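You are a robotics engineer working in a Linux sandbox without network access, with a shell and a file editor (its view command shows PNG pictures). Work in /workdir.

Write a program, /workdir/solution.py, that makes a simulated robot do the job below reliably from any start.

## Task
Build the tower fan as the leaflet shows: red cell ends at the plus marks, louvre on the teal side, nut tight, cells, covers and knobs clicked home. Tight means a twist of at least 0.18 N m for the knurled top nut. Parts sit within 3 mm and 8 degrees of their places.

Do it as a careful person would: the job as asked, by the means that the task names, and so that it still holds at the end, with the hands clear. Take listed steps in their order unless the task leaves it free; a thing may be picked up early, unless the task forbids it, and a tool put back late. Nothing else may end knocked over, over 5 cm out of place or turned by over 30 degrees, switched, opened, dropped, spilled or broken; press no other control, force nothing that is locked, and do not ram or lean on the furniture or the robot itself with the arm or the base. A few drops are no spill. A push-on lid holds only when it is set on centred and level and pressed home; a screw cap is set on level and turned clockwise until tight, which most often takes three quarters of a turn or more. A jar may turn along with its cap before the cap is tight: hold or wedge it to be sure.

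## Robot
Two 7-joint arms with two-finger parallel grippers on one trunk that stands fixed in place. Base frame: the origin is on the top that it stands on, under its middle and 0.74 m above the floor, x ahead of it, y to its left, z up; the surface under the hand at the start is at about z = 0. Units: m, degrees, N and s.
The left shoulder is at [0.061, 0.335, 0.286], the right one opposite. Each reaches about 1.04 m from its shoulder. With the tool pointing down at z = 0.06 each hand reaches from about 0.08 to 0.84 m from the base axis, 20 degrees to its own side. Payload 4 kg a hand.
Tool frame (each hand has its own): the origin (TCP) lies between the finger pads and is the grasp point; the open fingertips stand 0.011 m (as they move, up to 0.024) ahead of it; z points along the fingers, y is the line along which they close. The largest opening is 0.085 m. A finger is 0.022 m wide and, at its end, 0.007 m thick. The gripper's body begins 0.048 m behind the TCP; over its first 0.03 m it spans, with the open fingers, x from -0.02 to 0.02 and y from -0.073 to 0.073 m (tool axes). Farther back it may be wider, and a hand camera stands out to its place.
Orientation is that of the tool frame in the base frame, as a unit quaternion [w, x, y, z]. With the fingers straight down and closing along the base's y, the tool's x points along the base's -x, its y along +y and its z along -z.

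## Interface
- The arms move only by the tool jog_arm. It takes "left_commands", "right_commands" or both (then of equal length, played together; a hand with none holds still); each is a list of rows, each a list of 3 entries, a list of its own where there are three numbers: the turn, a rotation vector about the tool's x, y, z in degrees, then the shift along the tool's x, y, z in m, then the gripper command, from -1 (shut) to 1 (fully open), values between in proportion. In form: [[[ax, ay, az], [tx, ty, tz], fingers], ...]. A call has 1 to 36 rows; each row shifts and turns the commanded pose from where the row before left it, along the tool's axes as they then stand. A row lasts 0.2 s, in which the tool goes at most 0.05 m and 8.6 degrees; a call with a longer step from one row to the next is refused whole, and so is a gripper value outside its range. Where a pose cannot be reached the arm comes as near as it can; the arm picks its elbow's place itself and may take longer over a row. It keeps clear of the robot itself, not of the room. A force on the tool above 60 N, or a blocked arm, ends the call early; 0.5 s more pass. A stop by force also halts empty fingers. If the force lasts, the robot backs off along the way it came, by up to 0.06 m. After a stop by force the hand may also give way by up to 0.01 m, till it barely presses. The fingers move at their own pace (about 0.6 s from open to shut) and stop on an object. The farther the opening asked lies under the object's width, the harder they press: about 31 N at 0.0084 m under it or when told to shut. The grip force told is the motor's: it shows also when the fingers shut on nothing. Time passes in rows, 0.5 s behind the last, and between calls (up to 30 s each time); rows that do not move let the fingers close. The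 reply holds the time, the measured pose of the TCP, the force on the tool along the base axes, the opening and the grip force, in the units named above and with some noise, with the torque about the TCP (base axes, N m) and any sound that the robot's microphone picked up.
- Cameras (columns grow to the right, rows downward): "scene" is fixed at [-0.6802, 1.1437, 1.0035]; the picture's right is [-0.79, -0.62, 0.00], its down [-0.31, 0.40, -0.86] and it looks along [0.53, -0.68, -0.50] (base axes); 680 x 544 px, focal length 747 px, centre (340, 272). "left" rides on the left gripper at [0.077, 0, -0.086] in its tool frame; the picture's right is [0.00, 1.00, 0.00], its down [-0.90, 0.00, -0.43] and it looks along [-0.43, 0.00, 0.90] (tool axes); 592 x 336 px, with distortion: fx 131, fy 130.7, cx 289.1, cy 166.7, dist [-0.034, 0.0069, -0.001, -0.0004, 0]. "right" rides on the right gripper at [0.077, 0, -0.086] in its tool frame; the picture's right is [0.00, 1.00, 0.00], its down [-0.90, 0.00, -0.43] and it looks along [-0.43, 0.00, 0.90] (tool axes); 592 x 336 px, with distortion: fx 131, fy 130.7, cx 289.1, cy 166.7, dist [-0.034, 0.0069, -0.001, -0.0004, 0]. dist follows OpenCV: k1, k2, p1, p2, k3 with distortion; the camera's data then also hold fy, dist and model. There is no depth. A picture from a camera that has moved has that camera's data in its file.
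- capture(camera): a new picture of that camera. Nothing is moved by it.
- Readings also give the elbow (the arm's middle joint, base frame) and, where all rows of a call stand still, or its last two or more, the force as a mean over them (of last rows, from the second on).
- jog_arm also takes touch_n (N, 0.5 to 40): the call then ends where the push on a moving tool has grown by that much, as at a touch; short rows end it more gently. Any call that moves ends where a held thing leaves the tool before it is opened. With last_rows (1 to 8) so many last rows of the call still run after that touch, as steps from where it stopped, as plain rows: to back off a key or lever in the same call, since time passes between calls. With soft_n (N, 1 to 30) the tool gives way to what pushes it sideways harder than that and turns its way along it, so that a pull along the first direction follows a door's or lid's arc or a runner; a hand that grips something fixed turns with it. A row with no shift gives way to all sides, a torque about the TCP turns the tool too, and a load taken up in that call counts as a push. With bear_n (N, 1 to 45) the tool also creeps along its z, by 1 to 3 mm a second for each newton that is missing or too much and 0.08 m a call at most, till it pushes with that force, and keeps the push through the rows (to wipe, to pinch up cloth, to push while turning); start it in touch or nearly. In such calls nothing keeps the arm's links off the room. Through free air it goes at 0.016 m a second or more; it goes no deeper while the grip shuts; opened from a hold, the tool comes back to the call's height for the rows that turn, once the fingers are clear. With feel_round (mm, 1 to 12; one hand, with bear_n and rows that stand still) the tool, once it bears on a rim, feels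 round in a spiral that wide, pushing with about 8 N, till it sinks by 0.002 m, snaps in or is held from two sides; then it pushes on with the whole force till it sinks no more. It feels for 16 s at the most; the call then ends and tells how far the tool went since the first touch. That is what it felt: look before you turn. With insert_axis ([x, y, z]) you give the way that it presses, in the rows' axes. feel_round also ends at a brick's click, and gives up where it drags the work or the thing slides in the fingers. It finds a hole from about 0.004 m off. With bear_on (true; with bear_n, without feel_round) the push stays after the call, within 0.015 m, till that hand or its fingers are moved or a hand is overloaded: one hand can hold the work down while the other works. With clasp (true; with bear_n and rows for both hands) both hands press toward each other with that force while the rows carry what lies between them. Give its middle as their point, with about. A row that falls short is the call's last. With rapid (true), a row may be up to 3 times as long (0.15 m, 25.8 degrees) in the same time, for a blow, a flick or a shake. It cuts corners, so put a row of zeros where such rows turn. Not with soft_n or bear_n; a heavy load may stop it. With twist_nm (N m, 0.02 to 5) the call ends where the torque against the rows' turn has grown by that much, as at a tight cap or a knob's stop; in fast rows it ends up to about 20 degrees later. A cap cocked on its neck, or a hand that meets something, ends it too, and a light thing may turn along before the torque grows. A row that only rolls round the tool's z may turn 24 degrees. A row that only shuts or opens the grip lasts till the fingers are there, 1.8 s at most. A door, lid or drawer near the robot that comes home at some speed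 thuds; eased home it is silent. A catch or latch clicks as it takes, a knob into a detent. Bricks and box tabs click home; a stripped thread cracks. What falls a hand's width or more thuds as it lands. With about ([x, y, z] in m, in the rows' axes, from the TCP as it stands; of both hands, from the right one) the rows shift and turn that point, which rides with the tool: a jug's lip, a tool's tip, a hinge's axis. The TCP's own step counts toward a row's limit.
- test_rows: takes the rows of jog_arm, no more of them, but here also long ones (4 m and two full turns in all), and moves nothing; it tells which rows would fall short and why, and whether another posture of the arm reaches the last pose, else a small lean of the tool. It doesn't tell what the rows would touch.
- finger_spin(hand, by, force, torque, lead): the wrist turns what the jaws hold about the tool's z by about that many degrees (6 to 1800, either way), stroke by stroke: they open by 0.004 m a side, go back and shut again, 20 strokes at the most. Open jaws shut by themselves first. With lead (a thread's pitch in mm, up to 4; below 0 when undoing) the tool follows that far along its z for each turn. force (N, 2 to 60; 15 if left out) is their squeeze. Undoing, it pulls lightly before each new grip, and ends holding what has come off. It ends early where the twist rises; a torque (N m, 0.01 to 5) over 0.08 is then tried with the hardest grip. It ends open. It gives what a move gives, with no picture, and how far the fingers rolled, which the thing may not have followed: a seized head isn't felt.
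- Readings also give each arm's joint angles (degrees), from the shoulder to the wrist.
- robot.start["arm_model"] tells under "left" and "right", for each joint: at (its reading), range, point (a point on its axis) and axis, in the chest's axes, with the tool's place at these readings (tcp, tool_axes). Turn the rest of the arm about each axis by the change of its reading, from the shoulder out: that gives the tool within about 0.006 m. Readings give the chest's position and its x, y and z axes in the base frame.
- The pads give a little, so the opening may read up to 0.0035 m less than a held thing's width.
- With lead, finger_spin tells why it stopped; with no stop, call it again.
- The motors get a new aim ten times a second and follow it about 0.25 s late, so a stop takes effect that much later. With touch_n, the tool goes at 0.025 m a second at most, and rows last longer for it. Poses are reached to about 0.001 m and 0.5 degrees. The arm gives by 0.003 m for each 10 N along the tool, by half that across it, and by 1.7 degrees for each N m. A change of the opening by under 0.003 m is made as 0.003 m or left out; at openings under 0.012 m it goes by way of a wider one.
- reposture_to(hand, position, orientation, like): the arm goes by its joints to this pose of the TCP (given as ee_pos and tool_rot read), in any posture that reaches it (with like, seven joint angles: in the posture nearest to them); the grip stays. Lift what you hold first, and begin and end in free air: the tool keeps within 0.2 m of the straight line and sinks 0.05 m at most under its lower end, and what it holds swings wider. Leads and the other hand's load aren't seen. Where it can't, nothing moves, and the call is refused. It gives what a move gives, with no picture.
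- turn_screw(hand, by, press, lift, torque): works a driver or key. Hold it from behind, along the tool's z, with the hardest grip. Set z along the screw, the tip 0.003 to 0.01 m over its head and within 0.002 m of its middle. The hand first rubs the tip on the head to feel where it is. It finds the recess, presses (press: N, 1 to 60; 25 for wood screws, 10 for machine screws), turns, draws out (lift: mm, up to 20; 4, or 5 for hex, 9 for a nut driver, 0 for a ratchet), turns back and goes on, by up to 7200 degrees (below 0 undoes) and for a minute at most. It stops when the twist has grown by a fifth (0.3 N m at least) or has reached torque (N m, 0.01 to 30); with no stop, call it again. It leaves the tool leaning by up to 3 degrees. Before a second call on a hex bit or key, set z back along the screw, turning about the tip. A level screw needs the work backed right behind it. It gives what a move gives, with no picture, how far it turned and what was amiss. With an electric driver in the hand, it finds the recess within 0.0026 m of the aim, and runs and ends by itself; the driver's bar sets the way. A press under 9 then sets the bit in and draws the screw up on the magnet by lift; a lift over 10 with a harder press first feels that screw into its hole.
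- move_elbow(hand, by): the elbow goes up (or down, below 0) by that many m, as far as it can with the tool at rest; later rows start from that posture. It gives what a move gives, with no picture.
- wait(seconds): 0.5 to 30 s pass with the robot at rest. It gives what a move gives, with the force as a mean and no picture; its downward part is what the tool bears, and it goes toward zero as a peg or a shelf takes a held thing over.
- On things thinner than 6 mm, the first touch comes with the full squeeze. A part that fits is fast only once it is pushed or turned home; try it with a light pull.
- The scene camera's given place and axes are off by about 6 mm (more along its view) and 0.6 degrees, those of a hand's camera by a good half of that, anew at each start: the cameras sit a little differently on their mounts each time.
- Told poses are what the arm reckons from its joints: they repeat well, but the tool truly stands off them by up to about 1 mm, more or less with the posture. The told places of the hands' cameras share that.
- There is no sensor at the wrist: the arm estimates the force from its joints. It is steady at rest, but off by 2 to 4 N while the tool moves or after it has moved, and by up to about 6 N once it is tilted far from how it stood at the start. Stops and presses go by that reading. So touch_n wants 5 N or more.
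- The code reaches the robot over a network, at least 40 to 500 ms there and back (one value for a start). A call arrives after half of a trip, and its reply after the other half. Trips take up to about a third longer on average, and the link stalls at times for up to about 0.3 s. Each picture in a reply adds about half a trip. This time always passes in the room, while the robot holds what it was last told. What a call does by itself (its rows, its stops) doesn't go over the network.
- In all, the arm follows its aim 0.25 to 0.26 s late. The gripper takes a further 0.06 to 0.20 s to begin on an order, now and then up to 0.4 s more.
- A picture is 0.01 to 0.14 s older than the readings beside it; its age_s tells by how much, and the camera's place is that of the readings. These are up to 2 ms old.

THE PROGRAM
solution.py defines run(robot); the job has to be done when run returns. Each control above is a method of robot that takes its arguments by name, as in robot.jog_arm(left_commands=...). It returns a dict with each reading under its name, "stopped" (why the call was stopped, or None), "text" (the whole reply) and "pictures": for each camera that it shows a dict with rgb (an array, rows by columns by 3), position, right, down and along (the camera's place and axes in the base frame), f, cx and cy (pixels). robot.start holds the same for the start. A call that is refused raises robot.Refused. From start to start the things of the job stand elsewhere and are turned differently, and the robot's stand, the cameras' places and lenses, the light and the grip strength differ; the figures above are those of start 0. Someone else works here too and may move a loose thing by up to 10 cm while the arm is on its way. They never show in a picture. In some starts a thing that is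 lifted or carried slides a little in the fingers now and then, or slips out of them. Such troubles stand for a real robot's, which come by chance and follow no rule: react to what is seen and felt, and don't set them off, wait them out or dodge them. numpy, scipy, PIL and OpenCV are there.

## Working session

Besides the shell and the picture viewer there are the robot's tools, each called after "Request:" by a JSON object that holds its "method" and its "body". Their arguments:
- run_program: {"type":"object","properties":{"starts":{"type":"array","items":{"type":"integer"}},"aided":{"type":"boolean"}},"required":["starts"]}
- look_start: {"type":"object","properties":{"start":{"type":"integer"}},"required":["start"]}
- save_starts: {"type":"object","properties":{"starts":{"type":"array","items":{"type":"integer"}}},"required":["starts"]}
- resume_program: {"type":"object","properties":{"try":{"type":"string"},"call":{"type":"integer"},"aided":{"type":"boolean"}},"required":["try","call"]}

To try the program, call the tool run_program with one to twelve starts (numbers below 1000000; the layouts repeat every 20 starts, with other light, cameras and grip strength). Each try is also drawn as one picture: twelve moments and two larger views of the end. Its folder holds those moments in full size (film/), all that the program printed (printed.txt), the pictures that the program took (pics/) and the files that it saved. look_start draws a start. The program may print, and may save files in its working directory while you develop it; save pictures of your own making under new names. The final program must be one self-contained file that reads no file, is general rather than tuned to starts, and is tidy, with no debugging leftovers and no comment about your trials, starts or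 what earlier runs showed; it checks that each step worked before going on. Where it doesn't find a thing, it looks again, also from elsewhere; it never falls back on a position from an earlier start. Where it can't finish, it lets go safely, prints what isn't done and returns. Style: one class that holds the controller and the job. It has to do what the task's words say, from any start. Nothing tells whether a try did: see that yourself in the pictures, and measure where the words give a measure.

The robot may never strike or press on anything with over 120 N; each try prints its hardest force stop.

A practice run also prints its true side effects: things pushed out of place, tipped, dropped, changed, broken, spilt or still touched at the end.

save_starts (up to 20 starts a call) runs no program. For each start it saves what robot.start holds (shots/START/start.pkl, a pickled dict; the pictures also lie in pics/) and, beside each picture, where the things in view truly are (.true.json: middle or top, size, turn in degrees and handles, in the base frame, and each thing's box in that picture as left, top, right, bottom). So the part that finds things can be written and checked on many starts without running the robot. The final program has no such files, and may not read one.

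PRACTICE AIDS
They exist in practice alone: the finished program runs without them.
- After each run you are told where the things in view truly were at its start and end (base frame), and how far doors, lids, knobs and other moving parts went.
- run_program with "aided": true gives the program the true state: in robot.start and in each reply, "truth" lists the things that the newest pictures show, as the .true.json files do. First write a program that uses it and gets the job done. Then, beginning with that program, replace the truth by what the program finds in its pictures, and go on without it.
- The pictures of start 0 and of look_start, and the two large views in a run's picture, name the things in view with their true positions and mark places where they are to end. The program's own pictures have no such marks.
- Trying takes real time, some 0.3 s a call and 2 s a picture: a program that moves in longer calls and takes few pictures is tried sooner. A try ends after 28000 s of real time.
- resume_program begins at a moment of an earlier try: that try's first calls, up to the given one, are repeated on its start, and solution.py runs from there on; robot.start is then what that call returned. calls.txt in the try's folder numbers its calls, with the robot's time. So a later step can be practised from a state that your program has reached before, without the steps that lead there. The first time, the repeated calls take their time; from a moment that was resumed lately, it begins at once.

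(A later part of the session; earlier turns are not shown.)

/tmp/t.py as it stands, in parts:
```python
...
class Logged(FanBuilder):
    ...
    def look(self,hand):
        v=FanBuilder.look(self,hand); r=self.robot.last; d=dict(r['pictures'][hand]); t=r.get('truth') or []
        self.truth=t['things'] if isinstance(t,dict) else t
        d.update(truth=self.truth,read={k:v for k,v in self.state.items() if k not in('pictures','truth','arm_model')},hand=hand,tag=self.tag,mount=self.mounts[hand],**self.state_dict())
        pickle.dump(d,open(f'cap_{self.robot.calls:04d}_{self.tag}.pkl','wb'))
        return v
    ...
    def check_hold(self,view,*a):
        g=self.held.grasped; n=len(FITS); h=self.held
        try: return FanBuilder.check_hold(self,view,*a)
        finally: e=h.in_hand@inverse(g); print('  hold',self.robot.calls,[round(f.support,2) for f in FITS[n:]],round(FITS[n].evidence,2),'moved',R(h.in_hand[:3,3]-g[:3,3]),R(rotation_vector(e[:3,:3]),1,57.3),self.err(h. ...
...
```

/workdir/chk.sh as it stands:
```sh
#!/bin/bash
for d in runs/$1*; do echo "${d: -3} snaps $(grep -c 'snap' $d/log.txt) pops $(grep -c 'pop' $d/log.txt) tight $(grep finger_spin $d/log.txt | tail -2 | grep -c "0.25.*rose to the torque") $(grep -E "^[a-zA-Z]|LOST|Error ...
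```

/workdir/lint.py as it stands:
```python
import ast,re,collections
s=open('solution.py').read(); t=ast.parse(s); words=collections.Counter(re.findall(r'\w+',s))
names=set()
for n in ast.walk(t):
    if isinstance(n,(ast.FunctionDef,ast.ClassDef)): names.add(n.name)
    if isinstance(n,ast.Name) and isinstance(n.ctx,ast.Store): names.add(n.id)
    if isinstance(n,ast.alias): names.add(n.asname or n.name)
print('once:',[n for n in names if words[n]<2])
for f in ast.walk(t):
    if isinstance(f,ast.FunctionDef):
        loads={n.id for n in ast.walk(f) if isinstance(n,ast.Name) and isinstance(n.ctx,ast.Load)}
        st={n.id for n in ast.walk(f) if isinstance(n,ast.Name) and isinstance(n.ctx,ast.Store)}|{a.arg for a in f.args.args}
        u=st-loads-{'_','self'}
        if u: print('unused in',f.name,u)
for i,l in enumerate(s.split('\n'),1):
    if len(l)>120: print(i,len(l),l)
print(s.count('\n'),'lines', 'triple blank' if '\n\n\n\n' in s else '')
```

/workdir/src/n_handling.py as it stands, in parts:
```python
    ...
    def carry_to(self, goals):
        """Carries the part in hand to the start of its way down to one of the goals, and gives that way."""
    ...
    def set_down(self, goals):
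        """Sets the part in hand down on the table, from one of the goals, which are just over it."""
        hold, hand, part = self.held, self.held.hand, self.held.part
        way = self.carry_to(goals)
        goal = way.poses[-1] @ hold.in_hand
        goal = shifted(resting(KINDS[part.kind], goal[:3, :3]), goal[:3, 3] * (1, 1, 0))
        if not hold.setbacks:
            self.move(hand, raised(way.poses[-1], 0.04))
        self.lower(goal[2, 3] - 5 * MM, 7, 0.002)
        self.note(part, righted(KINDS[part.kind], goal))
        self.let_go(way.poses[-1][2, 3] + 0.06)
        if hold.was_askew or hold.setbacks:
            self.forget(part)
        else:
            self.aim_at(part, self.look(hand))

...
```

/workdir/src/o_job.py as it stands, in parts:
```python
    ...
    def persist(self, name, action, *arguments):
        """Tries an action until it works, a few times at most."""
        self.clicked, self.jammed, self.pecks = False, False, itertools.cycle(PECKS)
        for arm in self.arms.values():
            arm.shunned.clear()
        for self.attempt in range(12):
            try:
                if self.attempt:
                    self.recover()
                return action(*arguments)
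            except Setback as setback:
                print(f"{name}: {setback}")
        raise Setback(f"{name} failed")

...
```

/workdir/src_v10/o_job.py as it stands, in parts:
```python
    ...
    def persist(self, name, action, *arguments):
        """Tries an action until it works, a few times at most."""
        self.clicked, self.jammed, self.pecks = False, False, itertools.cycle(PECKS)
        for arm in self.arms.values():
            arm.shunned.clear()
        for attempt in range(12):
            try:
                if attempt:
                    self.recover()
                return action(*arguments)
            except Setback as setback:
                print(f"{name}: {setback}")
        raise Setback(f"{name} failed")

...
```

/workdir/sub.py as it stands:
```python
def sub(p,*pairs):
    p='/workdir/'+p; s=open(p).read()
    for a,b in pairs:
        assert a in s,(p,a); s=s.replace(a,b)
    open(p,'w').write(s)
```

Request:
{"method": "run_program", "body": {"starts": [214,217,218,219,220,221,222,223,224,225,226,227]}}

```text
start 214: the program ran to its end; ended at 1339 s after 573 calls; force stops 0; side effects: none; picture: runs/044_start214/film.png
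truly, at the start (base frame, m): tower base middle [0.212, -0.212, 0.076], turned 175.0 degrees; ring motor middle [0.023, 0.23, 0.009], turned 164.0 degrees; top plate middle [0.21, -0.563, 0.011], turned 27.0 degrees; impeller drum middle [0.092, 0.038, 0.016], turned 31.0 degrees; impeller drum middle [0.099, 0.127, 0.016], turned 21.0 degrees; impeller drum middle [0.345, 0.093, 0.016], turned -172.0 degrees; grooved side middle [0.205, -0.328, 0.065], turned 75.0 degrees; grooved side middle [0.192, -0.376, 0.065], turned -105.0 degrees; slatted louvre middle [0.151, -0.449, 0.065], turned -105.0 degrees; intake mesh middle [0.197, -0.461, 0.065], turned -105.0 degrees; knurled top nut middle [-0.046, -0.318, 0.01], turned -15.0 degrees; tower cell middle [-0.038, 0.093, 0.009], turned -96.0 degrees; cell cover middle [0.197, 0.025, 0.011], turned -171.0 degrees; fluted knob middle [-0.096, -0.448, 0.007], turned 11.0 degrees; tower cell middle [0.214, -0.057, 0.009], turned -167.0 degrees; cell cover middle [0.176, 0.2, 0.011], turned 159.0 degrees
truly, at the end (base frame, m): tower base middle [0.213, -0.213, 0.076], turned 175.0 degrees; top plate middle [0.213, -0.213, 0.137], turned -5.0 degrees; grooved side middle [0.242, -0.215, 0.073], turned -5.0 degrees; grooved side middle [0.184, -0.21, 0.073], turned 175.0 degrees; slatted louvre middle [0.215, -0.19, 0.073], turned -5.0 degrees; intake mesh middle [0.211, -0.236, 0.073], turned -5.0 degrees; knurled top nut middle [0.213, -0.213, 0.15], turned 105.0 degrees; cell cover middle [0.217, -0.167, 0.025], turned -5.0 degrees; fluted knob middle [0.239, -0.215, 0.147], turned 127.0 degrees; cell cover middle [0.209, -0.258, 0.025], turned 175.0 degrees; fluted knob middle [0.187, -0.21, 0.147], turned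 116.0 degrees; carton of louvres middle [0.493, -0.425, 0.085], turned -89.0 degrees; carton of drums middle [0.493, 0.425, 0.055], turned -92.0 degrees; carton of covers middle [0.499, -0.615, 0.055], turned -88.0 degrees; carton of trim rings middle [0.499, 0.655, 0.055], turned -88.0 degrees; slotted block middle [0.186, -0.4, 0.012], turned -105.0 degrees

start 217: the program ran to its end; ended at 1227 s after 545 calls; force stops 0; side effects: none; picture: runs/044_start217/film.png
truly, at the start (base frame, m): tower base middle [0.378, -0.202, 0.076], turned -17.0 degrees; ring motor middle [0.264, -0.091, 0.009], turned 166.0 degrees; top plate middle [0.382, -0.52, 0.011], turned 32.0 degrees; impeller drum middle [0.219, 0.168, 0.016], turned 43.0 degrees; impeller drum middle [0.351, 0.019, 0.016], turned -164.0 degrees; impeller drum middle [0.129, -0.024, 0.016], turned -151.0 degrees; grooved side middle [0.275, -0.428, 0.065], turned 85.0 degrees; grooved side middle [0.27, -0.478, 0.065], turned -95.0 degrees; slatted louvre middle [0.242, -0.556, 0.065], turned -95.0 degrees; intake mesh middle [0.289, -0.561, 0.065], turned -95.0 degrees; knurled top nut middle [0.132, -0.469, 0.01], turned -17.0 degrees; tower cell middle [0.203, -0.217, 0.009], turned -42.0 degrees; cell cover middle [0.122, 0.128, 0.011], turned -72.0 degrees; fluted knob middle [0.077, -0.449, 0.007], turned -66.0 degrees; tower cell middle [0.206, 0.002, 0.009], turned -60.0 degrees; cell cover middle [0.282, 0.092, 0.011], turned 91.0 degrees
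truly, at the end (base frame, m): tower base middle [0.377, -0.202, 0.076], turned -18.0 degrees; top plate middle [0.377, -0.202, 0.137], turned 162.0 degrees; grooved side middle [0.35, -0.193, 0.073], turned 162.0 degrees; grooved side middle [0.405, -0.211, 0.073], turned -18.0 degrees; slatted louvre middle [0.37, -0.223, 0.073], turned -18.0 degrees; intake mesh middle [0.384, -0.181, 0.073], turned -18.0 degrees; knurled top nut middle [0.377, -0.202, 0.15], turned -1.0 degrees; cell cover middle [0.392, -0.158, 0.025], turned 162.0 degrees; fluted knob middle [0.353, -0.194, 0.147], turned -9.0 degrees; cell cover middle [0.363, -0.246, 0.025], turned -18.0 degrees; fluted knob middle [0.402, -0.21, 0.147], turned -8.0 degrees; slotted block middle [0.268, -0.502, 0.012], turned -95.0 degrees; carton of louvres middle [0.593, -0.525, 0.085], turned -89.0 degrees; carton of trim rings middle [0.599, 0.555, 0.055], turned -88.0 degrees

start 218: the program ran to its end; ended at 1930 s after 815 calls; force stops 0; side effects: none; picture: runs/044_start218/film.png
truly, at the start (base frame, m): tower base middle [0.205, -0.132, 0.076], turned 73.0 degrees; ring motor middle [0.347, 0.386, 0.009], turned -77.0 degrees; top plate middle [0.373, -0.151, 0.011], turned -40.0 degrees; impeller drum middle [0.434, 0.135, 0.016], turned 135.0 degrees; impeller drum middle [0.246, 0.262, 0.016], turned -176.0 degrees; impeller drum middle [0.393, 0.041, 0.016], turned -81.0 degrees; grooved side middle [0.418, -0.302, 0.065], turned 87.0 degrees; grooved side middle [0.415, -0.352, 0.065], turned -93.0 degrees; slatted louvre middle [0.389, -0.432, 0.065], turned -93.0 degrees; intake mesh middle [0.437, -0.435, 0.065], turned -93.0 degrees; knurled top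 nut middle [0.286, -0.309, 0.01], turned 67.0 degrees; tower cell middle [0.173, 0.173, 0.009], turned 12.0 degrees; cell cover middle [0.14, 0.268, 0.011], turned -75.0 degrees; fluted knob middle [0.149, -0.334, 0.007], turned 31.0 degrees; tower cell middle [0.304, 0.105, 0.009], turned -82.0 degrees; cell cover middle [0.354, 0.205, 0.011], turned -120.0 degrees
truly, at the end (base frame, m): tower base middle [0.206, -0.132, 0.076], turned 73.0 degrees; top plate middle [0.206, -0.132, 0.137], turned -106.0 degrees; impeller drum middle [0.207, -0.131, 0.048], turned 144.0 degrees; impeller drum middle [0.206, -0.131, 0.08], turned -127.0 degrees; grooved side middle [0.214, -0.104, 0.073], turned 74.0 degrees; grooved side middle [0.198, -0.159, 0.073], turned -106.0 degrees; slatted louvre middle [0.228, -0.138, 0.073], turned -106.0 degrees; intake mesh middle [0.185, -0.125, 0.073], turned 74.0 degrees; knurled top nut middle [0.206, -0.132, 0.15], turned 22.0 degrees; cell cover middle [0.162, -0.118, 0.025], turned 73.0 degrees; fluted knob middle [0.213, -0.107, 0.147], turned -105.0 degrees; cell cover middle [0.251, -0.145, 0.025], turned 74.0 degrees; fluted knob middle [0.199, -0.157, 0.147], turned 94.0 degrees; carton of louvres middle [0.593, -0.425, 0.085], turned -89.0 degrees; slotted block middle [0.414, -0.377, 0.012], turned -93.0 degrees; carton of drums middle [0.593, 0.425, 0.055], turned -92.0 degrees

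start 219: the program ran to its end; ended at 2100 s after 921 calls; force stops 0; side effects: none; picture: runs/044_start219/film.png
truly, at the start (base frame, m): tower base middle [0.25, -0.161, 0.076], turned -1.0 degrees; ring motor middle [0.385, -0.048, 0.009], turned 99.0 degrees; top plate middle [0.226, -0.314, 0.011], turned 94.0 degrees; impeller drum middle [0.347, 0.17, 0.016], turned -169.0 degrees; impeller drum middle [0.418, 0.135, 0.016], turned 54.0 degrees; impeller drum middle [0.382, 0.25, 0.016], turned 9.0 degrees; grooved side middle [0.385, -0.353, 0.065], turned 102.0 degrees; grooved side middle [0.396, -0.402, 0.065], turned -78.0 degrees; slatted louvre middle [0.392, -0.486, 0.065], turned -78.0 degrees; intake mesh middle [0.439, -0.476, 0.065], turned -78.0 degrees; knurled top nut middle [0.174, -0.44, 0.01], turned 60.0 degrees; tower cell middle [0.113, -0.005, 0.009], turned 21.0 degrees; cell cover middle [0.148, 0.143, 0.011], turned -7.0 degrees; tower cell middle [0.314, 0.026, 0.009], turned 23.0 degrees; cell cover middle [0.231, 0.159, 0.011], turned -108.0 degrees; fluted knob middle [0.319, -0.495, 0.007], turned -76.0 degrees
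truly, at the end (base frame, m): tower base middle [0.249, -0.16, 0.076], turned -2.0 degrees; top plate middle [0.249, -0.16, 0.137], turned 178.0 degrees; grooved side middle [0.22, -0.159, 0.073], turned 178.0 degrees; grooved side middle [0.278, -0.161, 0.073], turned -2.0 degrees; slatted louvre middle [0.249, -0.183, 0.073], turned -2.0 degrees; intake mesh middle [0.25, -0.138, 0.073], turned -2.0 degrees; knurled top nut middle [0.249, -0.16, 0.15], turned -150.0 degrees; cell cover middle [0.247, -0.206, 0.025], turned -2.0 degrees; fluted knob middle [0.223, -0.159, 0.147], turned -9.0 degrees; cell cover middle [0.251, -0.114, 0.025], turned 178.0 degrees; fluted knob middle [0.275, -0.161, 0.147], turned -36.0 degrees; slotted block middle [0.401, -0.426, 0.012], turned -78.0 degrees; carton of louvres middle [0.593, -0.425, 0.085], turned -89.0 degrees; carton of drums middle [0.593, 0.425, 0.055], turned -92.0 degrees

start 220: the program ran to its end; ended at 1291 s after 566 calls; force stops 0; side effects: none; picture: runs/044_start220/film.png
truly, at the start (base frame, m): tower base middle [0.22, -0.071, 0.076], turned -6.0 degrees; ring motor middle [0.385, 0.344, 0.009], turned -140.0 degrees; top plate middle [0.217, -0.279, 0.011], turned 166.0 degrees; impeller drum middle [0.277, 0.064, 0.016], turned -124.0 degrees; impeller drum middle [0.063, 0.144, 0.016], turned -135.0 degrees; impeller drum middle [-0.006, 0.133, 0.016], turned 167.0 degrees; grooved side middle [0.37, -0.239, 0.065], turned 73.0 degrees; grooved side middle [0.356, -0.287, 0.065], turned -107.0 degrees; slatted louvre middle [0.312, -0.359, 0.065], turned -107.0 degrees; intake mesh middle [0.358, -0.373, 0.065], turned -107.0 degrees; knurled top nut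 middle [-0.033, -0.267, 0.01], turned 121.0 degrees; tower cell middle [0.175, 0.058, 0.009], turned 162.0 degrees; cell cover middle [0.146, 0.205, 0.011], turned -108.0 degrees; fluted knob middle [-0.048, -0.35, 0.007], turned 39.0 degrees; tower cell middle [0.279, 0.228, 0.009], turned -133.0 degrees; cell cover middle [0.195, 0.339, 0.011], turned -65.0 degrees
truly, at the end (base frame, m): tower base middle [0.22, -0.071, 0.076], turned -7.0 degrees; top plate middle [0.22, -0.07, 0.137], turned 173.0 degrees; grooved side middle [0.191, -0.067, 0.073], turned 173.0 degrees; grooved side middle [0.249, -0.075, 0.073], turned -7.0 degrees; slatted louvre middle [0.217, -0.093, 0.073], turned -7.0 degrees; intake mesh middle [0.223, -0.048, 0.073], turned -7.0 degrees; knurled top nut middle [0.22, -0.071, 0.15], turned -107.0 degrees; cell cover middle [0.226, -0.025, 0.025], turned -7.0 degrees; fluted knob middle [0.194, -0.067, 0.147], turned -90.0 degrees; cell cover middle [0.214, -0.116, 0.025], turned -7.0 degrees; fluted knob middle [0.246, -0.074, 0.147], turned 14.0 degrees; carton of drums middle [0.543, 0.525, 0.055], turned -92.0 degrees; carton of covers middle [0.549, -0.515, 0.055], turned -88.0 degrees; carton of louvres middle [0.543, -0.325, 0.085], turned -89.0 degrees; carton of ring motors middle [0.549, 0.335, 0.07], turned -91.0 degrees; slotted block middle [0.348, -0.311, 0.012], turned -107.0 degrees

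start 221: the program ran to its end; ended at 1568 s after 558 calls; force stops 0; side effects: none; picture: runs/044_start221/film.png
truly, at the start (base frame, m): tower base middle [0.074, -0.168, 0.076], turned -153.0 degrees; ring motor middle [0.324, -0.149, 0.009], turned -136.0 degrees; top plate middle [0.325, -0.528, 0.011], turned 105.0 degrees; impeller drum middle [0.24, -0.17, 0.016], turned 32.0 degrees; impeller drum middle [0.08, -0.027, 0.016], turned -89.0 degrees; impeller drum middle [0.35, 0.228, 0.016], turned 168.0 degrees; grooved side middle [0.333, -0.268, 0.065], turned 77.0 degrees; grooved side middle [0.321, -0.317, 0.065], turned -103.0 degrees; slatted louvre middle [0.282, -0.391, 0.065], turned -103.0 degrees; intake mesh middle [0.329, -0.402, 0.065], turned -103.0 degrees; knurled top nut middle [0.216, -0.273, 0.01], turned -161.0 degrees; tower cell middle [0.143, 0.028, 0.009], turned 124.0 degrees; cell cover middle [0.141, 0.16, 0.011], turned -16.0 degrees; tower cell middle [0.327, 0.101, 0.009], turned 76.0 degrees; cell cover middle [0.243, 0.302, 0.011], turned -68.0 degrees; fluted knob middle [0.177, -0.506, 0.007], turned -78.0 degrees
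truly, at the end (base frame, m): tower base middle [0.075, -0.169, 0.076], turned -153.0 degrees; top plate middle [0.075, -0.169, 0.137], turned -153.0 degrees; grooved side middle [0.1, -0.156, 0.073], turned 27.0 degrees; grooved side middle [0.049, -0.182, 0.073], turned -153.0 degrees; slatted louvre middle [0.064, -0.148, 0.073], turned 27.0 degrees; intake mesh middle [0.085, -0.189, 0.073], turned 27.0 degrees; knurled top nut middle [0.075, -0.169, 0.15], turned 112.0 degrees; cell cover middle [0.054, -0.128, 0.025], turned 27.0 degrees; fluted knob middle [0.098, -0.157, 0.147], turned -143.0 degrees; cell cover middle [0.095, -0.21, 0.025], turned 27.0 degrees; fluted knob middle [0.052, -0.181, 0.147], turned -21.0 degrees; carton of louvres middle [0.543, -0.375, 0.085], turned -89.0 degrees; carton of drums middle [0.543, 0.475, 0.055], turned -92.0 degrees; carton of covers middle [0.549, -0.565, 0.055], turned -88.0 degrees; slotted block middle [0.315, -0.341, 0.012], turned -103.0 degrees

start 222: the program ran to its end; ended at 2885 s after 1127 calls; force stops 0; side effects: none; picture: runs/044_start222/film.png
truly, at the start (base frame, m): tower base middle [0.28, -0.201, 0.076], turned -179.0 degrees; ring motor middle [0.347, 0.082, 0.009], turned -107.0 degrees; top plate middle [0.286, -0.341, 0.011], turned -177.0 degrees; impeller drum middle [0.418, -0.123, 0.016], turned 129.0 degrees; impeller drum middle [0.336, 0.152, 0.016], turned 174.0 degrees; impeller drum middle [0.404, 0.004, 0.016], turned -105.0 degrees; grooved side middle [0.273, -0.442, 0.065], turned 104.0 degrees; grooved side middle [0.286, -0.49, 0.065], turned -76.0 degrees; slatted louvre middle [0.285, -0.574, 0.065], turned -76.0 degrees; intake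 mesh middle [0.332, -0.562, 0.065], turned -76.0 degrees; knurled top nut middle [0.127, -0.495, 0.01], turned 22.0 degrees; tower cell middle [0.154, -0.014, 0.009], turned 137.0 degrees; fluted knob middle [0.195, -0.609, 0.007], turned 85.0 degrees; tower cell middle [0.251, 0.039, 0.009], turned 89.0 degrees; cell cover middle [0.177, 0.16, 0.011], turned 72.0 degrees; fluted knob middle [-0.005, -0.583, 0.007], turned -179.0 degrees
truly, at the end (base frame, m): tower base middle [0.281, -0.2, 0.076], turned -179.0 degrees; top plate middle [0.28, -0.2, 0.137], turned -180.0 degrees; impeller drum middle [0.28, -0.2, 0.112], turned 131.0 degrees; impeller drum middle [0.281, -0.2, 0.048], turned 160.0 degrees; impeller drum middle [0.28, -0.2, 0.08], turned 38.0 degrees; grooved side middle [0.251, -0.201, 0.073], turned -179.0 degrees; grooved side middle [0.31, -0.2, 0.073], turned 0.0 degrees; intake mesh middle [0.281, -0.222, 0.073], turned 1.0 degrees; knurled top nut middle [0.281, -0.2, 0.15], turned 52.0 degrees; cell cover middle [0.281, -0.246, 0.025], turned -179.0 degrees; fluted knob middle [0.254, -0.2, 0.147], turned 116.0 degrees; cell cover middle [0.28, -0.154, 0.025], turned 1.0 degrees; fluted knob middle [0.306, -0.2, 0.147], turned -105.0 degrees; slotted block middle [0.292, -0.514, 0.012], turned -75.0 degrees; carton of louvres middle [0.593, -0.525, 0.085], turned -89.0 degrees; carton of trim rings middle [0.599, 0.555, 0.055], turned -88.0 degrees

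start 223: the program ran to its end; ended at 1602 s after 667 calls; force stops 0; side effects: none; picture: runs/044_start223/film.png
truly, at the start (base frame, m): tower base middle [0.333, -0.246, 0.076], turned 179.0 degrees; ring motor middle [0.353, -0.04, 0.009], turned -158.0 degrees; top plate middle [0.18, -0.319, 0.011], turned 9.0 degrees; impeller drum middle [0.213, -0.221, 0.016], turned 39.0 degrees; impeller drum middle [0.26, 0.084, 0.016], turned 115.0 degrees; impeller drum middle [0.126, -0.078, 0.016], turned -84.0 degrees; grooved side middle [0.31, -0.367, 0.065], turned 108.0 degrees; grooved side middle [0.326, -0.415, 0.065], turned -72.0 degrees; slatted louvre middle [0.331, -0.498, 0.065], turned -72.0 degrees; intake mesh middle [0.377, -0.483, 0.065], turned -72.0 degrees; knurled top nut middle [0.15, -0.469, 0.01], turned -52.0 degrees; tower cell middle [0.272, -0.066, 0.009], turned 5.0 degrees; cell cover middle [0.105, 0.128, 0.011], turned 114.0 degrees; fluted knob middle [0.209, -0.581, 0.007], turned -178.0 degrees; tower cell middle [0.219, 0.032, 0.009], turned 178.0 degrees; cell cover middle [0.351, 0.172, 0.011], turned 97.0 degrees
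truly, at the end (base frame, m): tower base middle [0.32, -0.219, 0.076], turned 175.0 degrees; top plate middle [0.321, -0.219, 0.137], turned -5.0 degrees; grooved side middle [0.35, -0.221, 0.073], turned -5.0 degrees; grooved side middle [0.292, -0.216, 0.073], turned 175.0 degrees; intake mesh middle [0.319, -0.241, 0.073], turned -5.0 degrees; knurled top nut middle [0.32, -0.219, 0.15], turned -22.0 degrees; cell cover middle [0.317, -0.265, 0.025], turned -5.0 degrees; fluted knob middle [0.295, -0.216, 0.147], turned -153.0 degrees; cell cover middle [0.324, -0.173, 0.025], turned -5.0 degrees; fluted knob middle [0.346, -0.221, 0.147], turned -122.0 degrees; slotted block middle [0.334, -0.438, 0.012], turned -72.0 degrees; carton of louvres middle [0.593, -0.525, 0.085], turned -89.0 degrees; carton of trim rings middle [0.599, 0.555, 0.055], turned -88.0 degrees

start 224: the program ran to its end; ended at 1545 s after 650 calls; force stops 0; side effects: none; picture: runs/044_start224/film.png
truly, at the start (base frame, m): tower base middle [0.217, -0.185, 0.076], turned 169.0 degrees; ring motor middle [0.367, -0.19, 0.009], turned -141.0 degrees; top plate middle [0.074, -0.567, 0.011], turned -121.0 degrees; impeller drum middle [0.342, 0.206, 0.016], turned -101.0 degrees; impeller drum middle [0.215, 0.324, 0.016], turned -114.0 degrees; impeller drum middle [0.421, 0.381, 0.016], turned -134.0 degrees; grooved side middle [0.35, -0.328, 0.065], turned 119.0 degrees; grooved side middle [0.374, -0.372, 0.065], turned -61.0 degrees; slatted louvre middle [0.394, -0.453, 0.065], turned -61.0 degrees; intake mesh middle [0.436, -0.43, 0.065], turned -61.0 degrees; knurled top nut middle [0.122, -0.382, 0.01], turned -11.0 degrees; tower cell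 middle [0.035, 0.111, 0.009], turned -144.0 degrees; cell cover middle [0.282, 0.109, 0.011], turned -105.0 degrees; fluted knob middle [0.18, -0.45, 0.007], turned -158.0 degrees; tower cell middle [0.244, -0.007, 0.009], turned -99.0 degrees; cell cover middle [0.2, 0.193, 0.011], turned -52.0 degrees
truly, at the end (base frame, m): tower base middle [0.218, -0.186, 0.076], turned 168.0 degrees; top plate middle [0.218, -0.185, 0.137], turned -12.0 degrees; grooved side middle [0.189, -0.18, 0.073], turned 169.0 degrees; grooved side middle [0.246, -0.191, 0.073], turned -12.0 degrees; slatted louvre middle [0.222, -0.164, 0.073], turned -12.0 degrees; intake mesh middle [0.214, -0.208, 0.073], turned 169.0 degrees; knurled top nut middle [0.218, -0.186, 0.15], turned -99.0 degrees; cell cover middle [0.209, -0.231, 0.025], turned 168.0 degrees; fluted knob middle [0.243, -0.191, 0.147], turned -121.0 degrees; cell cover middle [0.227, -0.141, 0.025], turned -12.0 degrees; fluted knob middle [0.193, -0.18, 0.147], turned -179.0 degrees; slotted block middle [0.386, -0.394, 0.012], turned -61.0 degrees; carton of louvres middle [0.593, -0.425, 0.085], turned -89.0 degrees; carton of drums middle [0.593, 0.425, 0.055], turned -92.0 degrees

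start 225: the program ran to its end; ended at 1503 s after 608 calls; force stops 0; side effects: none; picture: runs/044_start225/film.png
truly, at the start (base frame, m): tower base middle [0.16, 0.014, 0.076], turned 119.0 degrees; ring motor middle [0.28, -0.05, 0.009], turned -89.0 degrees; top plate middle [0.16, -0.164, 0.011], turned -119.0 degrees; impeller drum middle [0.388, 0.131, 0.016], turned 65.0 degrees; impeller drum middle [0.37, -0.18, 0.016], turned -60.0 degrees; impeller drum middle [0.345, 0.286, 0.016], turned 161.0 degrees; grooved side middle [0.344, -0.267, 0.065], turned 86.0 degrees; grooved side middle [0.34, -0.317, 0.065], turned -94.0 degrees; slatted louvre middle [0.313, -0.396, 0.065], turned -94.0 degrees; intake mesh middle [0.361, -0.4, 0.065], turned -94.0 degrees; knurled top nut middle [0.253, -0.371, 0.01], turned -131.0 degrees; tower cell middle [0.086, 0.157, 0.009], turned -98.0 degrees; cell cover middle [0.227, 0.156, 0.011], turned -99.0 degrees; fluted knob middle [0.139, -0.462, 0.007], turned 146.0 degrees; tower cell middle [0.288, 0.127, 0.009], turned 73.0 degrees; cell cover middle [0.222, 0.278, 0.011], turned 120.0 degrees
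truly, at the end (base frame, m): tower base middle [0.158, 0.024, 0.076], turned 116.0 degrees; top plate middle [0.158, 0.024, 0.137], turned -64.0 degrees; impeller drum middle [0.158, 0.024, 0.08], turned -5.0 degrees; impeller drum middle [0.158, 0.024, 0.112], turned -55.0 degrees; impeller drum middle [0.158, 0.024, 0.048], turned 97.0 degrees; grooved side middle [0.145, 0.05, 0.073], turned 116.0 degrees; grooved side middle [0.171, -0.002, 0.073], turned -64.0 degrees; intake mesh middle [0.138, 0.014, 0.073], turned -64.0 degrees; knurled top nut middle [0.158, 0.024, 0.15], turned -115.0 degrees; cell cover middle [0.117, 0.004, 0.025], turned -64.0 degrees; fluted knob middle [0.17, 0.001, 0.147], turned 23.0 degrees; cell cover middle [0.199, 0.044, 0.025], turned 116.0 degrees; fluted knob middle [0.147, 0.047, 0.147], turned -147.0 degrees; carton of louvres middle [0.593, -0.425, 0.085], turned -89.0 degrees; slotted block middle [0.338, -0.342, 0.012], turned -94.0 degrees; carton of drums middle [0.593, 0.425, 0.055], turned -92.0 degrees

start 226: the program ran to its end; ended at 1265 s after 532 calls; force stops 0; side effects: none; picture: runs/044_start226/film.png
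truly, at the start (base frame, m): tower base middle [0.257, -0.153, 0.076], turned -140.0 degrees; ring motor middle [0.111, -0.25, 0.009], turned -169.0 degrees; top plate middle [0.423, -0.318, 0.011], turned -97.0 degrees; impeller drum middle [0.048, -0.098, 0.016], turned 157.0 degrees; impeller drum middle [0.318, -0.326, 0.016], turned -70.0 degrees; impeller drum middle [0.262, 0.065, 0.016], turned 16.0 degrees; grooved side middle [0.349, -0.449, 0.065], turned 110.0 degrees; grooved side middle [0.366, -0.496, 0.065], turned -70.0 degrees; slatted louvre middle [0.373, -0.58, 0.065], turned -70.0 degrees; intake mesh middle [0.418, -0.564, 0.065], turned -70.0 degrees; knurled top nut middle [0.255, -0.472, 0.01], turned -151.0 degrees; tower cell middle [0.149, 0.031, 0.009], turned 106.0 degrees; cell cover middle [0.1, 0.177, 0.011], turned 26.0 degrees; fluted knob middle [0.176, -0.452, 0.007], turned -135.0 degrees; tower cell middle [0.391, -0.032, 0.009], turned -129.0 degrees; cell cover middle [0.343, 0.134, 0.011], turned -72.0 degrees
truly, at the end (base frame, m): tower base middle [0.257, -0.153, 0.076], turned -140.0 degrees; top plate middle [0.257, -0.152, 0.137], turned -140.0 degrees; impeller drum middle [0.257, -0.152, 0.112], turned -161.0 degrees; grooved side middle [0.235, -0.171, 0.073], turned -140.0 degrees; grooved side middle [0.279, -0.134, 0.073], turned 40.0 degrees; slatted louvre middle [0.243, -0.135, 0.073], turned 40.0 degrees; intake mesh middle [0.272, -0.17, 0.073], turned 40.0 degrees; knurled top nut middle [0.257, -0.153, 0.15], turned 178.0 degrees; cell cover middle [0.286, -0.188, 0.025], turned 40.0 degrees; fluted knob middle [0.237, -0.169, 0.147], turned -50.0 degrees; cell cover middle [0.228, -0.117,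 0.025], turned 40.0 degrees; fluted knob middle [0.277, -0.136, 0.147], turned 159.0 degrees; slotted block middle [0.374, -0.52, 0.012], turned -70.0 degrees; carton of louvres middle [0.593, -0.525, 0.085], turned -89.0 degrees; carton of trim rings middle [0.599, 0.555, 0.055], turned -88.0 degrees

start 227: the program ran to its end; ended at 1383 s after 570 calls; force stops 0; side effects: none; picture: runs/044_start227/film.png
truly, at the start (base frame, m): tower base middle [0.155, -0.185, 0.076], turned 18.0 degrees; ring motor middle [0.095, 0.009, 0.009], turned -162.0 degrees; top plate middle [0.231, -0.489, 0.011], turned 23.0 degrees; impeller drum middle [0.433, -0.056, 0.016], turned 64.0 degrees; impeller drum middle [0.295, -0.145, 0.016], turned -177.0 degrees; impeller drum middle [0.271, 0.239, 0.016], turned -128.0 degrees; grooved side middle [0.365, -0.287, 0.065], turned 93.0 degrees; grooved side middle [0.367, -0.337, 0.065], turned -87.0 degrees; slatted louvre middle [0.35, -0.419, 0.065], turned -87.0 degrees; intake mesh middle [0.398, -0.417, 0.065], turned -87.0 degrees; tower cell middle [0.158, -0.039, 0.009], turned -68.0 degrees; cell cover middle [0.194, 0.149, 0.011], turned 83.0 degrees; fluted knob middle [0.169, -0.653, 0.007], turned -180.0 degrees; tower cell middle [0.24, -0.055, 0.009], turned -129.0 degrees; cell cover middle [0.326, 0.113, 0.011], turned 101.0 degrees; fluted knob middle [0.259, -0.696, 0.007], turned 116.0 degrees
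truly, at the end (base frame, m): tower base middle [0.155, -0.185, 0.076], turned 18.0 degrees; top plate middle [0.155, -0.186, 0.137], turned 17.0 degrees; impeller drum middle [0.156, -0.185, 0.08], turned 156.0 degrees; grooved side middle [0.183, -0.176, 0.073], turned 17.0 degrees; grooved side middle [0.128, -0.194, 0.073], turned -163.0 degrees; slatted louvre middle [0.162, -0.207, 0.073], turned -162.0 degrees; intake mesh middle [0.149, -0.163, 0.073], turned -162.0 degrees; knurled top nut middle [0.155, -0.185, 0.15], turned -168.0 degrees; cell cover middle [0.141, -0.141, 0.025], turned -162.0 degrees; fluted knob middle [0.131, -0.193, 0.147], turned -132.0 degrees; cell cover middle [0.169, -0.229, 0.025], turned -162.0 degrees; fluted knob middle [0.18, -0.178, 0.147], turned 133.0 degrees; carton of louvres middle [0.593, -0.525, 0.085], turned -89.0 degrees; slotted block middle [0.369, -0.362, 0.012], turned -87.0 degrees; carton of trim rings middle [0.599, 0.555, 0.055], turned -88.0 degrees
```

```bash
cd /workdir && ./chk.sh 044; grep -E "BRING|set down|INSPECT|^[a-z]|LOST|==|NUDGE|REFUSED" runs/044_start222/log.txt | cut -c1-170
```

```text
214 snaps 6 pops 0 tight 2 END 573 1338.5;
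217 snaps 6 pops 0 tight 2 END 545 1226.7;
218 snaps 6 pops 0 tight 2   LOST 196;  LOST 310;  LOST 698 reposture_to [264.0, -266.0, 194.0] after 14.2 s heard: thu;END 815 1930.4;
219 snaps 6 pops 0 tight 2   LOST 99;  LOST 539;END 921 2100.2;
220 snaps 6 pops 0 tight 2 END 566 1290.6;
221 snaps 6 pops 0 tight 2 END 558 1568.1;
222 snaps 6 pops 0 tight 2   LOST 328;second side: the right arm finds no free way;second side: there is no way to put the side down;second side: there is no way to put the side down;second side: the right arm finds no free way;second side: the side is not where it was;END 1127 2884.7;
223 snaps 6 pops 0 tight 2   LOST 110;END 667 1601.6;
224 snaps 6 pops 0 tight 2 third drum: the drum is not between the fingers;END 650 1544.9;
225 snaps 6 pops 0 tight 2 END 608 1502.4;
226 snaps 6 pops 0 tight 2 END 532 1265.3;
227 snaps 6 pops 0 tight 2 END 570 1382.6;
== looking round call 2 clock 3.7 cpu 1
== making room call 50 clock 128.7 cpu 48
== first cell call 50 clock 128.7 cpu 49
== second cell call 85 clock 228.2 cpu 53
== first cover call 119 clock 294.3 cpu 57
== second cover call 149 clock 355.7 cpu 60
  BRING_OUT 149 [([62.0, 112.0, 11.0], 0)]
  set down cover [210.0, 30.0, 11.0] 
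== ring motor call 201 clock 469.6 cpu 72
== first drum call 222 clock 513.6 cpu 75
== second drum call 244 clock 556.2 cpu 77
== third drum call 266 clock 599.3 cpu 79
== first side call 287 clock 638.8 cpu 81
== second side call 318 clock 701.9 cpu 83
  LOST 328 jog_arm [338.0, -369.0, 257.0] after 11.9 s  heard: thud stopped in row 5 (right hand): the held thing left the to
second side: the side has left the fingers
  INSPECT 407 side [338.0, -368.0, 10.0] sup 1.09 ([404.0, -355.0, 27.0], '')
  INSPECT 436 side [404.0, -355.0, 27.0] sup 1.08 ([404.0, -355.0, 27.0], '')
  BRING_OUT 436 [([404.0, -355.0, 27.0], 90)]
second side: the right arm finds no free way
second side: there is no way to put the side down
second side: there is no way to put the side down
second side: the right arm finds no free way
  set down side [300.0, 45.0, 59.0] 
  INSPECT 537 side [300.0, 45.0, 10.0] sup 0.49 ([301.0, 45.0, 59.0], '')
  INSPECT 566 side [280.0, -200.0, 73.0] sup 0.22 ([241.0, -187.0, 73.0], '')
  INSPECT 593 side [291.0, -514.0, 73.0] sup -0.15 ([389.0, -399.0, 148.0], '')
  INSPECT 614 side [490.0, 331.0, 10.0] sup 0.05 ([404.0, 448.0, 59.0], '')
  INSPECT 645 side [465.0, -624.0, 10.0] sup -0.03 ([368.0, -627.0, 178.0], '')
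  INSPECT 665 side [493.0, -358.0, 10.0] sup 0.24 ([484.0, -324.0, 27.0], '')
second side: the side is not where it was
  INSPECT 748 side [261.0, -14.0, 10.0] sup 1.16 ([260.0, -14.0, 5.0], '')
  BRING_OUT 748 [([260.0, -14.0, 5.0], 90)]
  set down side [270.0, 105.0, 59.0] 
  INSPECT 797 side [270.0, 105.0, 10.0] sup 1.06 ([302.0, 161.0, 5.0], '')
  INSPECT 826 side [302.0, 161.0, 5.0] sup 1.17 ([301.0, 161.0, 5.0], '')
  BRING_OUT 826 [([301.0, 161.0, 5.0], 90)]
  set down side [285.0, 45.0, 59.0] 
  INSPECT 872 side [285.0, 45.0, 10.0] sup 0.88 ([285.0, 45.0, 60.0], '')
== louvre call 902 clock 2237.2 cpu 433
== mesh call 936 clock 2304.3 cpu 435
== top plate call 965 clock 2361.6 cpu 437
== nut call 996 clock 2418.1 cpu 440
  BRING_OUT 996 [([127.0, -493.0, 10.0], 0)]
  set down nut [285.0, 17.0, 10.0] 
== first knob call 1060 clock 2753.6 cpu 459
== second knob call 1093 clock 2817.6 cpu 462
```

```bash
cd /workdir && ls tails; cat mkres.py; ls runs/044_start222 | grep -E "cap_07[4-9]|cap_08[0-3]"; sed -n '745,775p' runs/044_start222/calls.txt | tr '\n' ';'; grep -A8 "BRING_OUT 748" runs/044_start222/log.txt | cut -c1-200; grep -A8 "BRING_OUT 826" runs/044_start222/log.txt | cut -c1-200
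```

```text
common.py
drops.py
forced.py
full.py
log.py
n1.py
r1.py
res.py
x1.py
x2.py
x3.py
x4.py
# mkres.py CAP step_index : tail that resumes the job from the state in a capture
import sys,pickle,base64,glob,zlib
f=glob.glob('runs/'+sys.argv[1]+'*')[0]; d=pickle.load(open(f,'rb'))
d={k:v for k,v in d.items() if k in('things','steps','room','walls_seen','held','bias','aim','jaws','last_seen','mounts','arms')}
b=base64.b64encode(zlib.compress(pickle.dumps(d))).decode()
pre=sys.argv[3] if len(sys.argv)>3 else 'pass'
open('tails/res.py','w').write(f'''
import base64,zlib
D=pickle.loads(zlib.decompress(base64.b64decode("{b}")))
def run(robot):
    global arm_from_model
    arms=iter([Arm(*D['arms'][h][:5],[]) for h in HANDS]); arm_from_model=lambda *a: next(arms)
    spy=Spy(robot); spy.start=dict(robot.start); spy.start.setdefault('arm_model',dict(left=0,right=0)); spy.start.update({{k:v for k,v in robot.wait(seconds=0.5).items() if k!='arm_model'}})
    s=Logged(spy); s.restore(D); s.roomy=s.base.pose; s.aim={{h:s.tool(h) for h in HANDS}}
    try:
        {pre}
        for st in STEPS[{sys.argv[2]}]: s.persist(st.name,s.build_in,st)
        s.withdraw(); print('END',s.robot.calls,s.state['clock'])
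    except Exception: print(traceback.format_exc())
''')
cap_0742_close.pkl
cap_0746_close.pkl
cap_0753_take_side.pkl
cap_0772_close.pkl
cap_0779_close.pkl
cap_0784_close.pkl
cap_0790_close.pkl
cap_0795_close.pkl
cap_0803_close.pkl
cap_0808_close.pkl
cap_0813_close.pkl
cap_0819_close.pkl
cap_0824_close.pkl
cap_0832_take_side.pkl
745 1808.3 s jog_arm;746 1808.6 s capture;747 1810.3 s jog_arm;748 1813.9 s jog_arm;749 1841.2 s jog_arm;750 1846.6 s jog_arm;751 1849.0 s reposture_to;752 1850.8 s jog_arm;753 1851.1 s capture;754 1852.6 s jog_arm;755 1855.4 s jog_arm;756 1857.7 s jog_arm;757 1859.0 s jog_arm;758 1860.6 s jog_arm;759 1864.9 s jog_arm;760 1867.4 s reposture_to;761 1868.8 s jog_arm;762 1870.6 s jog_arm;763 1876.4 s jog_arm;764 1878.3 s jog_arm;765 1879.9 s jog_arm;766 1881.5 s jog_arm;767 1887.7 s jog_arm;768 1888.9 s jog_arm;769 1890.3 s jog_arm;770 1897.9 s reposture_to;771 1898.9 s jog_arm;772 1899.2 s capture;773 1903.4 s jog_arm;774 1904.6 s jog_arm;775 1908.4 s jog_arm;  BRING_OUT 748 [([260.0, -14.0, 5.0], 90)]
  aim 753 side [0.88] [] moved [0.8, -0.1, 0.1] 
  grasp left pitch 24 / -66 [261.0, -14.0, 5.0] w 54.0 70.0 cost 1.5
  # 763 jog_arm {'touch_n': 7} [259.5, 85.4, 63.0] z 59.2 F [-0.1, -2.9, 0.7] Tz 0.13 w 0.0541 |  TOUCH
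  set down side [270.0, 105.0, 59.0] 
  INSPECT 797 side [270.0, 105.0, 10.0] sup 1.06 ([302.0, 161.0, 5.0], '')
  INSPECT 826 side [302.0, 161.0, 5.0] sup 1.17 ([301.0, 161.0, 5.0], '')
  things base(281,-200) rack(291,-514) louvre(284,-573) mesh(331,-562) plate(286,-341) knob(195,-608) knob(-6,-582) nut(127,-493) side(301,161,t90) MISSING []
  BRING_OUT 826 [([301.0, 161.0, 5.0], 90)]
  BRING_OUT 826 [([301.0, 161.0, 5.0], 90)]
  aim 832 side [0.74] [] moved [0.9, -1.0, 0.2] 
  grasp left pitch -30 / -60 [302.0, 160.0, 5.0] w 54.0 70.0 cost 1.5
  # 842 jog_arm {'touch_n': 7} [273.9, 27.1, 64.4] z 59.7 F [-0.1, -2.2, 0.9] Tz 0.08 w 0.0541 |  TOUCH
  set down side [285.0, 45.0, 59.0] 
  INSPECT 872 side [285.0, 45.0, 10.0] sup 0.88 ([285.0, 45.0, 60.0], '')
  things base(281,-200) rack(291,-514) louvre(284,-573) mesh(331,-562) plate(286,-341) knob(195,-608) knob(-6,-582) nut(127,-493) side(285,45) MISSING []
  aim 876 side [0.84, 0.49] [0.75, 0.57, 0.74, 0.75, 0.75, 0.74, 0.74, 0.73] moved [-0.6, 0.2, -0.0] 
  grasp left pitch 24 / 24 [284.0, 45.0, 60.0] w 54.0 70.0 cost 1.2
```

```bash
cd /workdir && export OMP_NUM_THREADS=1 OPENBLAS_NUM_THREADS=1 && cp -r src src_v11 && python - <<'E'
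from sub import sub
sub('src/n_handling.py',('''        way = self.carry_to(goals)
        goal = way.poses[-1] @ hold.in_hand
''','''        way = self.carry_to(goals)
        if hold.was_askew and not hold.setbacks:
            with suppress(Setback):
                self.check_hold(self.look(hand))
                way = self.carry_to(goals)
        goal = way.poses[-1] @ hold.in_hand
'''))
E
python mkres.py 044_start222/cap_0753 9:10 && ./dev.sh res
```

```text
(no output)
```

Request:
{"method": "resume_program", "body": {"try": "044_start222", "call": 748, "aided": true}}

```text
start 222: the program ran to its end; ended at 2015 s after 82 calls; force stops 0; side effects: none; picture: runs/045_start222/film.png
truly, at the start (base frame, m): tower base middle [0.28, -0.201, 0.076], turned -179.0 degrees; ring motor middle [0.347, 0.082, 0.009], turned -107.0 degrees; top plate middle [0.286, -0.341, 0.011], turned -177.0 degrees; impeller drum middle [0.418, -0.123, 0.016], turned 129.0 degrees; impeller drum middle [0.336, 0.152, 0.016], turned 174.0 degrees; impeller drum middle [0.404, 0.004, 0.016], turned -105.0 degrees; grooved side middle [0.273, -0.442, 0.065], turned 104.0 degrees; grooved side middle [0.286, -0.49, 0.065], turned -76.0 degrees; slatted louvre middle [0.285, -0.574, 0.065], turned -76.0 degrees; intake mesh middle [0.332, -0.562, 0.065], turned -76.0 degrees; knurled top nut middle [0.127, -0.495, 0.01], turned 22.0 degrees; tower cell middle [0.154, -0.014, 0.009], turned 137.0 degrees; fluted knob middle [0.195, -0.609, 0.007], turned 85.0 degrees; tower cell middle [0.251, 0.039, 0.009], turned 89.0 degrees; cell cover middle [0.177, 0.16, 0.011], turned 72.0 degrees; fluted knob middle [-0.005, -0.583, 0.007], turned -179.0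 degrees
truly, at the end (base frame, m): tower base middle [0.28, -0.201, 0.076], turned -179.0 degrees; ring motor middle [0.28, -0.2, 0.023], turned -128.0 degrees; top plate middle [0.286, -0.341, 0.011], turned -177.0 degrees; impeller drum middle [0.28, -0.201, 0.112], turned 131.0 degrees; impeller drum middle [0.28, -0.2, 0.048], turned 161.0 degrees; impeller drum middle [0.28, -0.2, 0.08], turned 38.0 degrees; grooved side middle [0.251, -0.201, 0.073], turned -179.0 degrees; grooved side middle [0.309, -0.2, 0.073], turned 1.0 degrees; slatted louvre middle [0.285, -0.574, 0.065], turned -76.0 degrees; intake mesh middle [0.332, -0.562, 0.065], turned -76.0 degrees; knurled top nut middle [0.127, -0.495, 0.01], turned 22.0 degrees; cell cover middle [0.281, -0.247, 0.025], turned -179.0 degrees; fluted knob middle [0.195, -0.609, 0.007], turned 85.0 degrees; cell cover middle [0.28, -0.155, 0.025], turned 1.0 degrees; fluted knob middle [-0.005, -0.583, 0.007], turned -179.0 degrees; slotted block middle [0.292, -0.514, 0.012], turned -76.0 degrees
```

```bash
cd /workdir && cut -c1-210 runs/045_start222/log.txt | head -20
```

```text
== second side call 0 clock 1815.2 cpu 1
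  BRING_OUT 0 [([260.0, -14.0, 5.0], 90)]
  aim 5 side [0.88] [] moved [0.6, -0.5, 0.1] err [0.7, 0.6, 0.2] yaw -31.0 tilt 90.0/90
  grasp left pitch 24 / -66 [261.0, -14.0, 5.0] w 54.0 70.0 cost 1.4
  hold 14 [0.75, 0.75] 0.67 moved [-0.6, 0.6, -0.3] [-0.2, -0.5, 0.1] err [0.9, 0.4, 1.2] yaw 0.8 tilt 0.4/1 | nominal [1.4, 0.2, 0.6] yaw 0.6 tilt 0.4/1
  # 17 jog_arm {'touch_n': 7} [289.8, 56.4, 63.4] z 60.1 F [-0.8, -1.8, 1.4] Tz 0.11 w 0.0541 |  TOUCH
  set down side [300.0, 75.0, 59.0] err [2.0, 0.0, -184.0] yaw 0.7 tilt 0.0/1
  INSPECT 47 side [300.0, 75.0, 10.0] sup 0.91 ([300.0, 73.0, 59.0], 'err [0.7, -0.1, 0.0] yaw -0.9 tilt 0.0/0')
  things base(281,-200) rack(291,-514) louvre(284,-573) mesh(331,-562) plate(286,-341) knob(195,-608) knob(-6,-582) nut(127,-493) side(300,73) MISSING []
  aim 51 side [0.69, 0.33] [0.65, 0.45, 0.32, 0.34, 0.65, 0.65, 0.65, 0.65, 0.65, 0.65] moved [-0.4, 0.5, 0.0] err [0.4, 0.4, 0.0] yaw -0.5 tilt 0.0/0
  grasp left pitch 0 / 0 [299.0, 73.0, 59.0] w 54.0 70.0 cost 0.5
  hold 59 [0.58, 0.58, 0.58] 0.52 moved [-0.3, 0.7, -1.0] [-0.2, 0.0, -0.1] err [0.5, -0.6, 0.3] yaw -0.4 tilt 0.7/1 | nominal [0.8, 0.1, -0.6] yaw -0.5 tilt 0.5/1
  tower 59 0.63 moved [0.3, -0.3, 0.1] err [1.0, 0.7, 0.2] yaw -0.0 tilt 0.0/0
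  hold 62 [0.54, 0.55, 0.55] 0.48 moved [-0.8, 0.6, -0.9] [-0.3, -0.3, -0.2] err [0.2, 0.1, 0.1] yaw 0.0 tilt 0.2/0 | nominal [0.9, 0.7, -0.8] yaw -0.1 tilt 0.3/0
  tower 62 0.65 moved [-1.0, -0.3, -0.3] err [0.0, 0.5, -0.1] yaw -0.1 tilt 0.0/0
  home 72.9
  # 64 jog_arm {} [309.2, -199.5, 141.1] z 92.1 F [1.6, 0.3, -0.9] Tz -0.16 w 0.0541 | 
  # 65 jog_arm {'touch_n': 8} [309.6, -199.6, 122.7] z 73.7 F [0.3, -0.7, 1.0] Tz -0.1 w 0.0541 | 
  tower 72 0.73 moved [0.9, 0.1, -0.1] err [0.9, 0.6, -0.2] yaw -0.3 tilt 0.0/0
  # 75 jog_arm {'touch_n': 14} [315.6, -200.8, 157.8] z None F [1.1, -0.8, 0.6] Tz -0.24 w 0.0 |  TOUCH
```

```bash
cd /workdir && cp src_v11/*.py src/ && python - <<'E'
from sub import sub
sub('src/o_job.py',('''        for self.attempt in range(12):
            try:
                if self.attempt:
''','''        for attempt in range(12):
            self.attempt = attempt
            try:
                if attempt:
'''))
E
cp src/*.py src_v11/; ./build.sh && python lint.py; cp solution.py final_v11.py; diff final_033.py solution.py | grep '^>' | cut -c1-125
```

```text
once: ['run']
2231 lines 
> def make_view(hand, picture, mount, opening, solids, others):
>     """A hand camera's picture, with what the robot leaves clear in it, its tints against the table and its glare.
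> 
>     The robot is made up of `solids`; `others` are known to stand on the table.
>     """
>     bare = (np.abs(points[:, :2] - (0.16, -0.07)) < (0.23, 0.46)).all(1) & ~hidden(points, view.pose[:3, 3], others)
>     on_table = clear & bare.reshape(clear.shape)
> def sharpened(views, kind, seen, others):
>     """A sighting, or one beside it whose edges fit far better; glare can mislead the colours."""
>     poses = [shifted(seen.pose, spin(EZ, heading) @ EX * 9 * MM) for heading in range(0, 360, 60)]
>     best = max((sighting(views, kind, pose, others) for pose in poses), key=lambda beside: beside.support)
>     return best if best.support > seen.support + 0.12 else seen
> 
> 
> # The same for the base or the rack, as a rule and after a nudge.
> HOST_SPREAD, SHIFTED_SPREAD = (2, 2, 0.6, 0, 0, 1.5), (7, 7, 0, 0, 0, 4)
>     A part that has been put in its place also has its step. An inspected one was found from near by and all round.
>     def __init__(self, kind, pose, host=None, seat=None, inspected=False):
>         self.kind, self.pose, self.inspected = kind, pose, inspected
>         self.host, self.seat, self.step = host, seat, None
>         self.clicked, self.jammed, self.pecks, self.attempt = False, False, None, 0
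>         view = make_view(hand, picture, self.mounts[hand], self.opening(hand), solids, self.others() + self.fixtures())
>         if seen.support > (0.25 if thing.inspected else 0.55) or seen.score > SURE:
>         if seen.score < DOUBTFUL:
>             return False
>         self.note(thing, sharpened(views, shape, seen, others).pose)
>         return True
>                 self.things.append(Thing(name, best.pose, inspected=True))
>         before, solids = host.pose, self.shape_of(host).solids
>         others = self.others(host, *self.riders(host))
> 
>         def fit_near(pose, spread):
>             pose = standing(*pose[:2, 3], 0, yaw_of(pose))
>             return fit_shape([view], solids, pose, spread, others + posed(pose, KINDS[host.kind].extras))
> 
>         fit = fit_near(before, HOST_SPREAD)
>         if fit.support < 0.55:
>             rough = [fit_near(before @ standing(0, 0, 0, yaw), SHIFTED_SPREAD) for yaw in range(-24, 25, 12)]
>             best = max((fit_near(guess.pose, HOST_SPREAD) for guess in rough), key=lambda f: f.evidence)
>             fit = best if best.support > 0.5 and best.evidence > fit.evidence + 0.08 else fit
>     def whims(self, count):
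>         """Random costs for some ways. They grow as tries fail, so that a new try differs from the last ones."""
>         return self.rng.uniform(0, 0.5 * np.clip(self.attempt - 1, 0, 3), count)
> 
>         whims = self.whims(len(paths))
>             way = best_way(self.arms[hand], paths, hand_beads(opening), solids, self.rests[hand], whims)
>         raise self.lost(plan.part, "keeps moving")
>         paths, costs = [inverse(part.pose) @ path for path in paths], costs + self.whims(len(paths))
>         part.host, part.inspected = None, False
>         upright = self.open_places(parts[0], kind.rests[0])
> 
>         def leads_on(goal):
>             part = Thing(name, raised(goal, -LEEWAY))
>             is_overturned = nearest_rest(part)[0] is not kind.rests[0]
>             return self.plan(part, [seat], kind.grips) or is_overturned and self.plan(part, upright, spare_grips(part))
> 
>         for rest in kind.rests:
>             for choice in (list(itertools.islice(filter(leads_on, goals), 6)), goals):
>                 if choice and self.take(parts, choice, spare=True):
>                     return self.set_down(choice)
>             self.attempt = attempt
```

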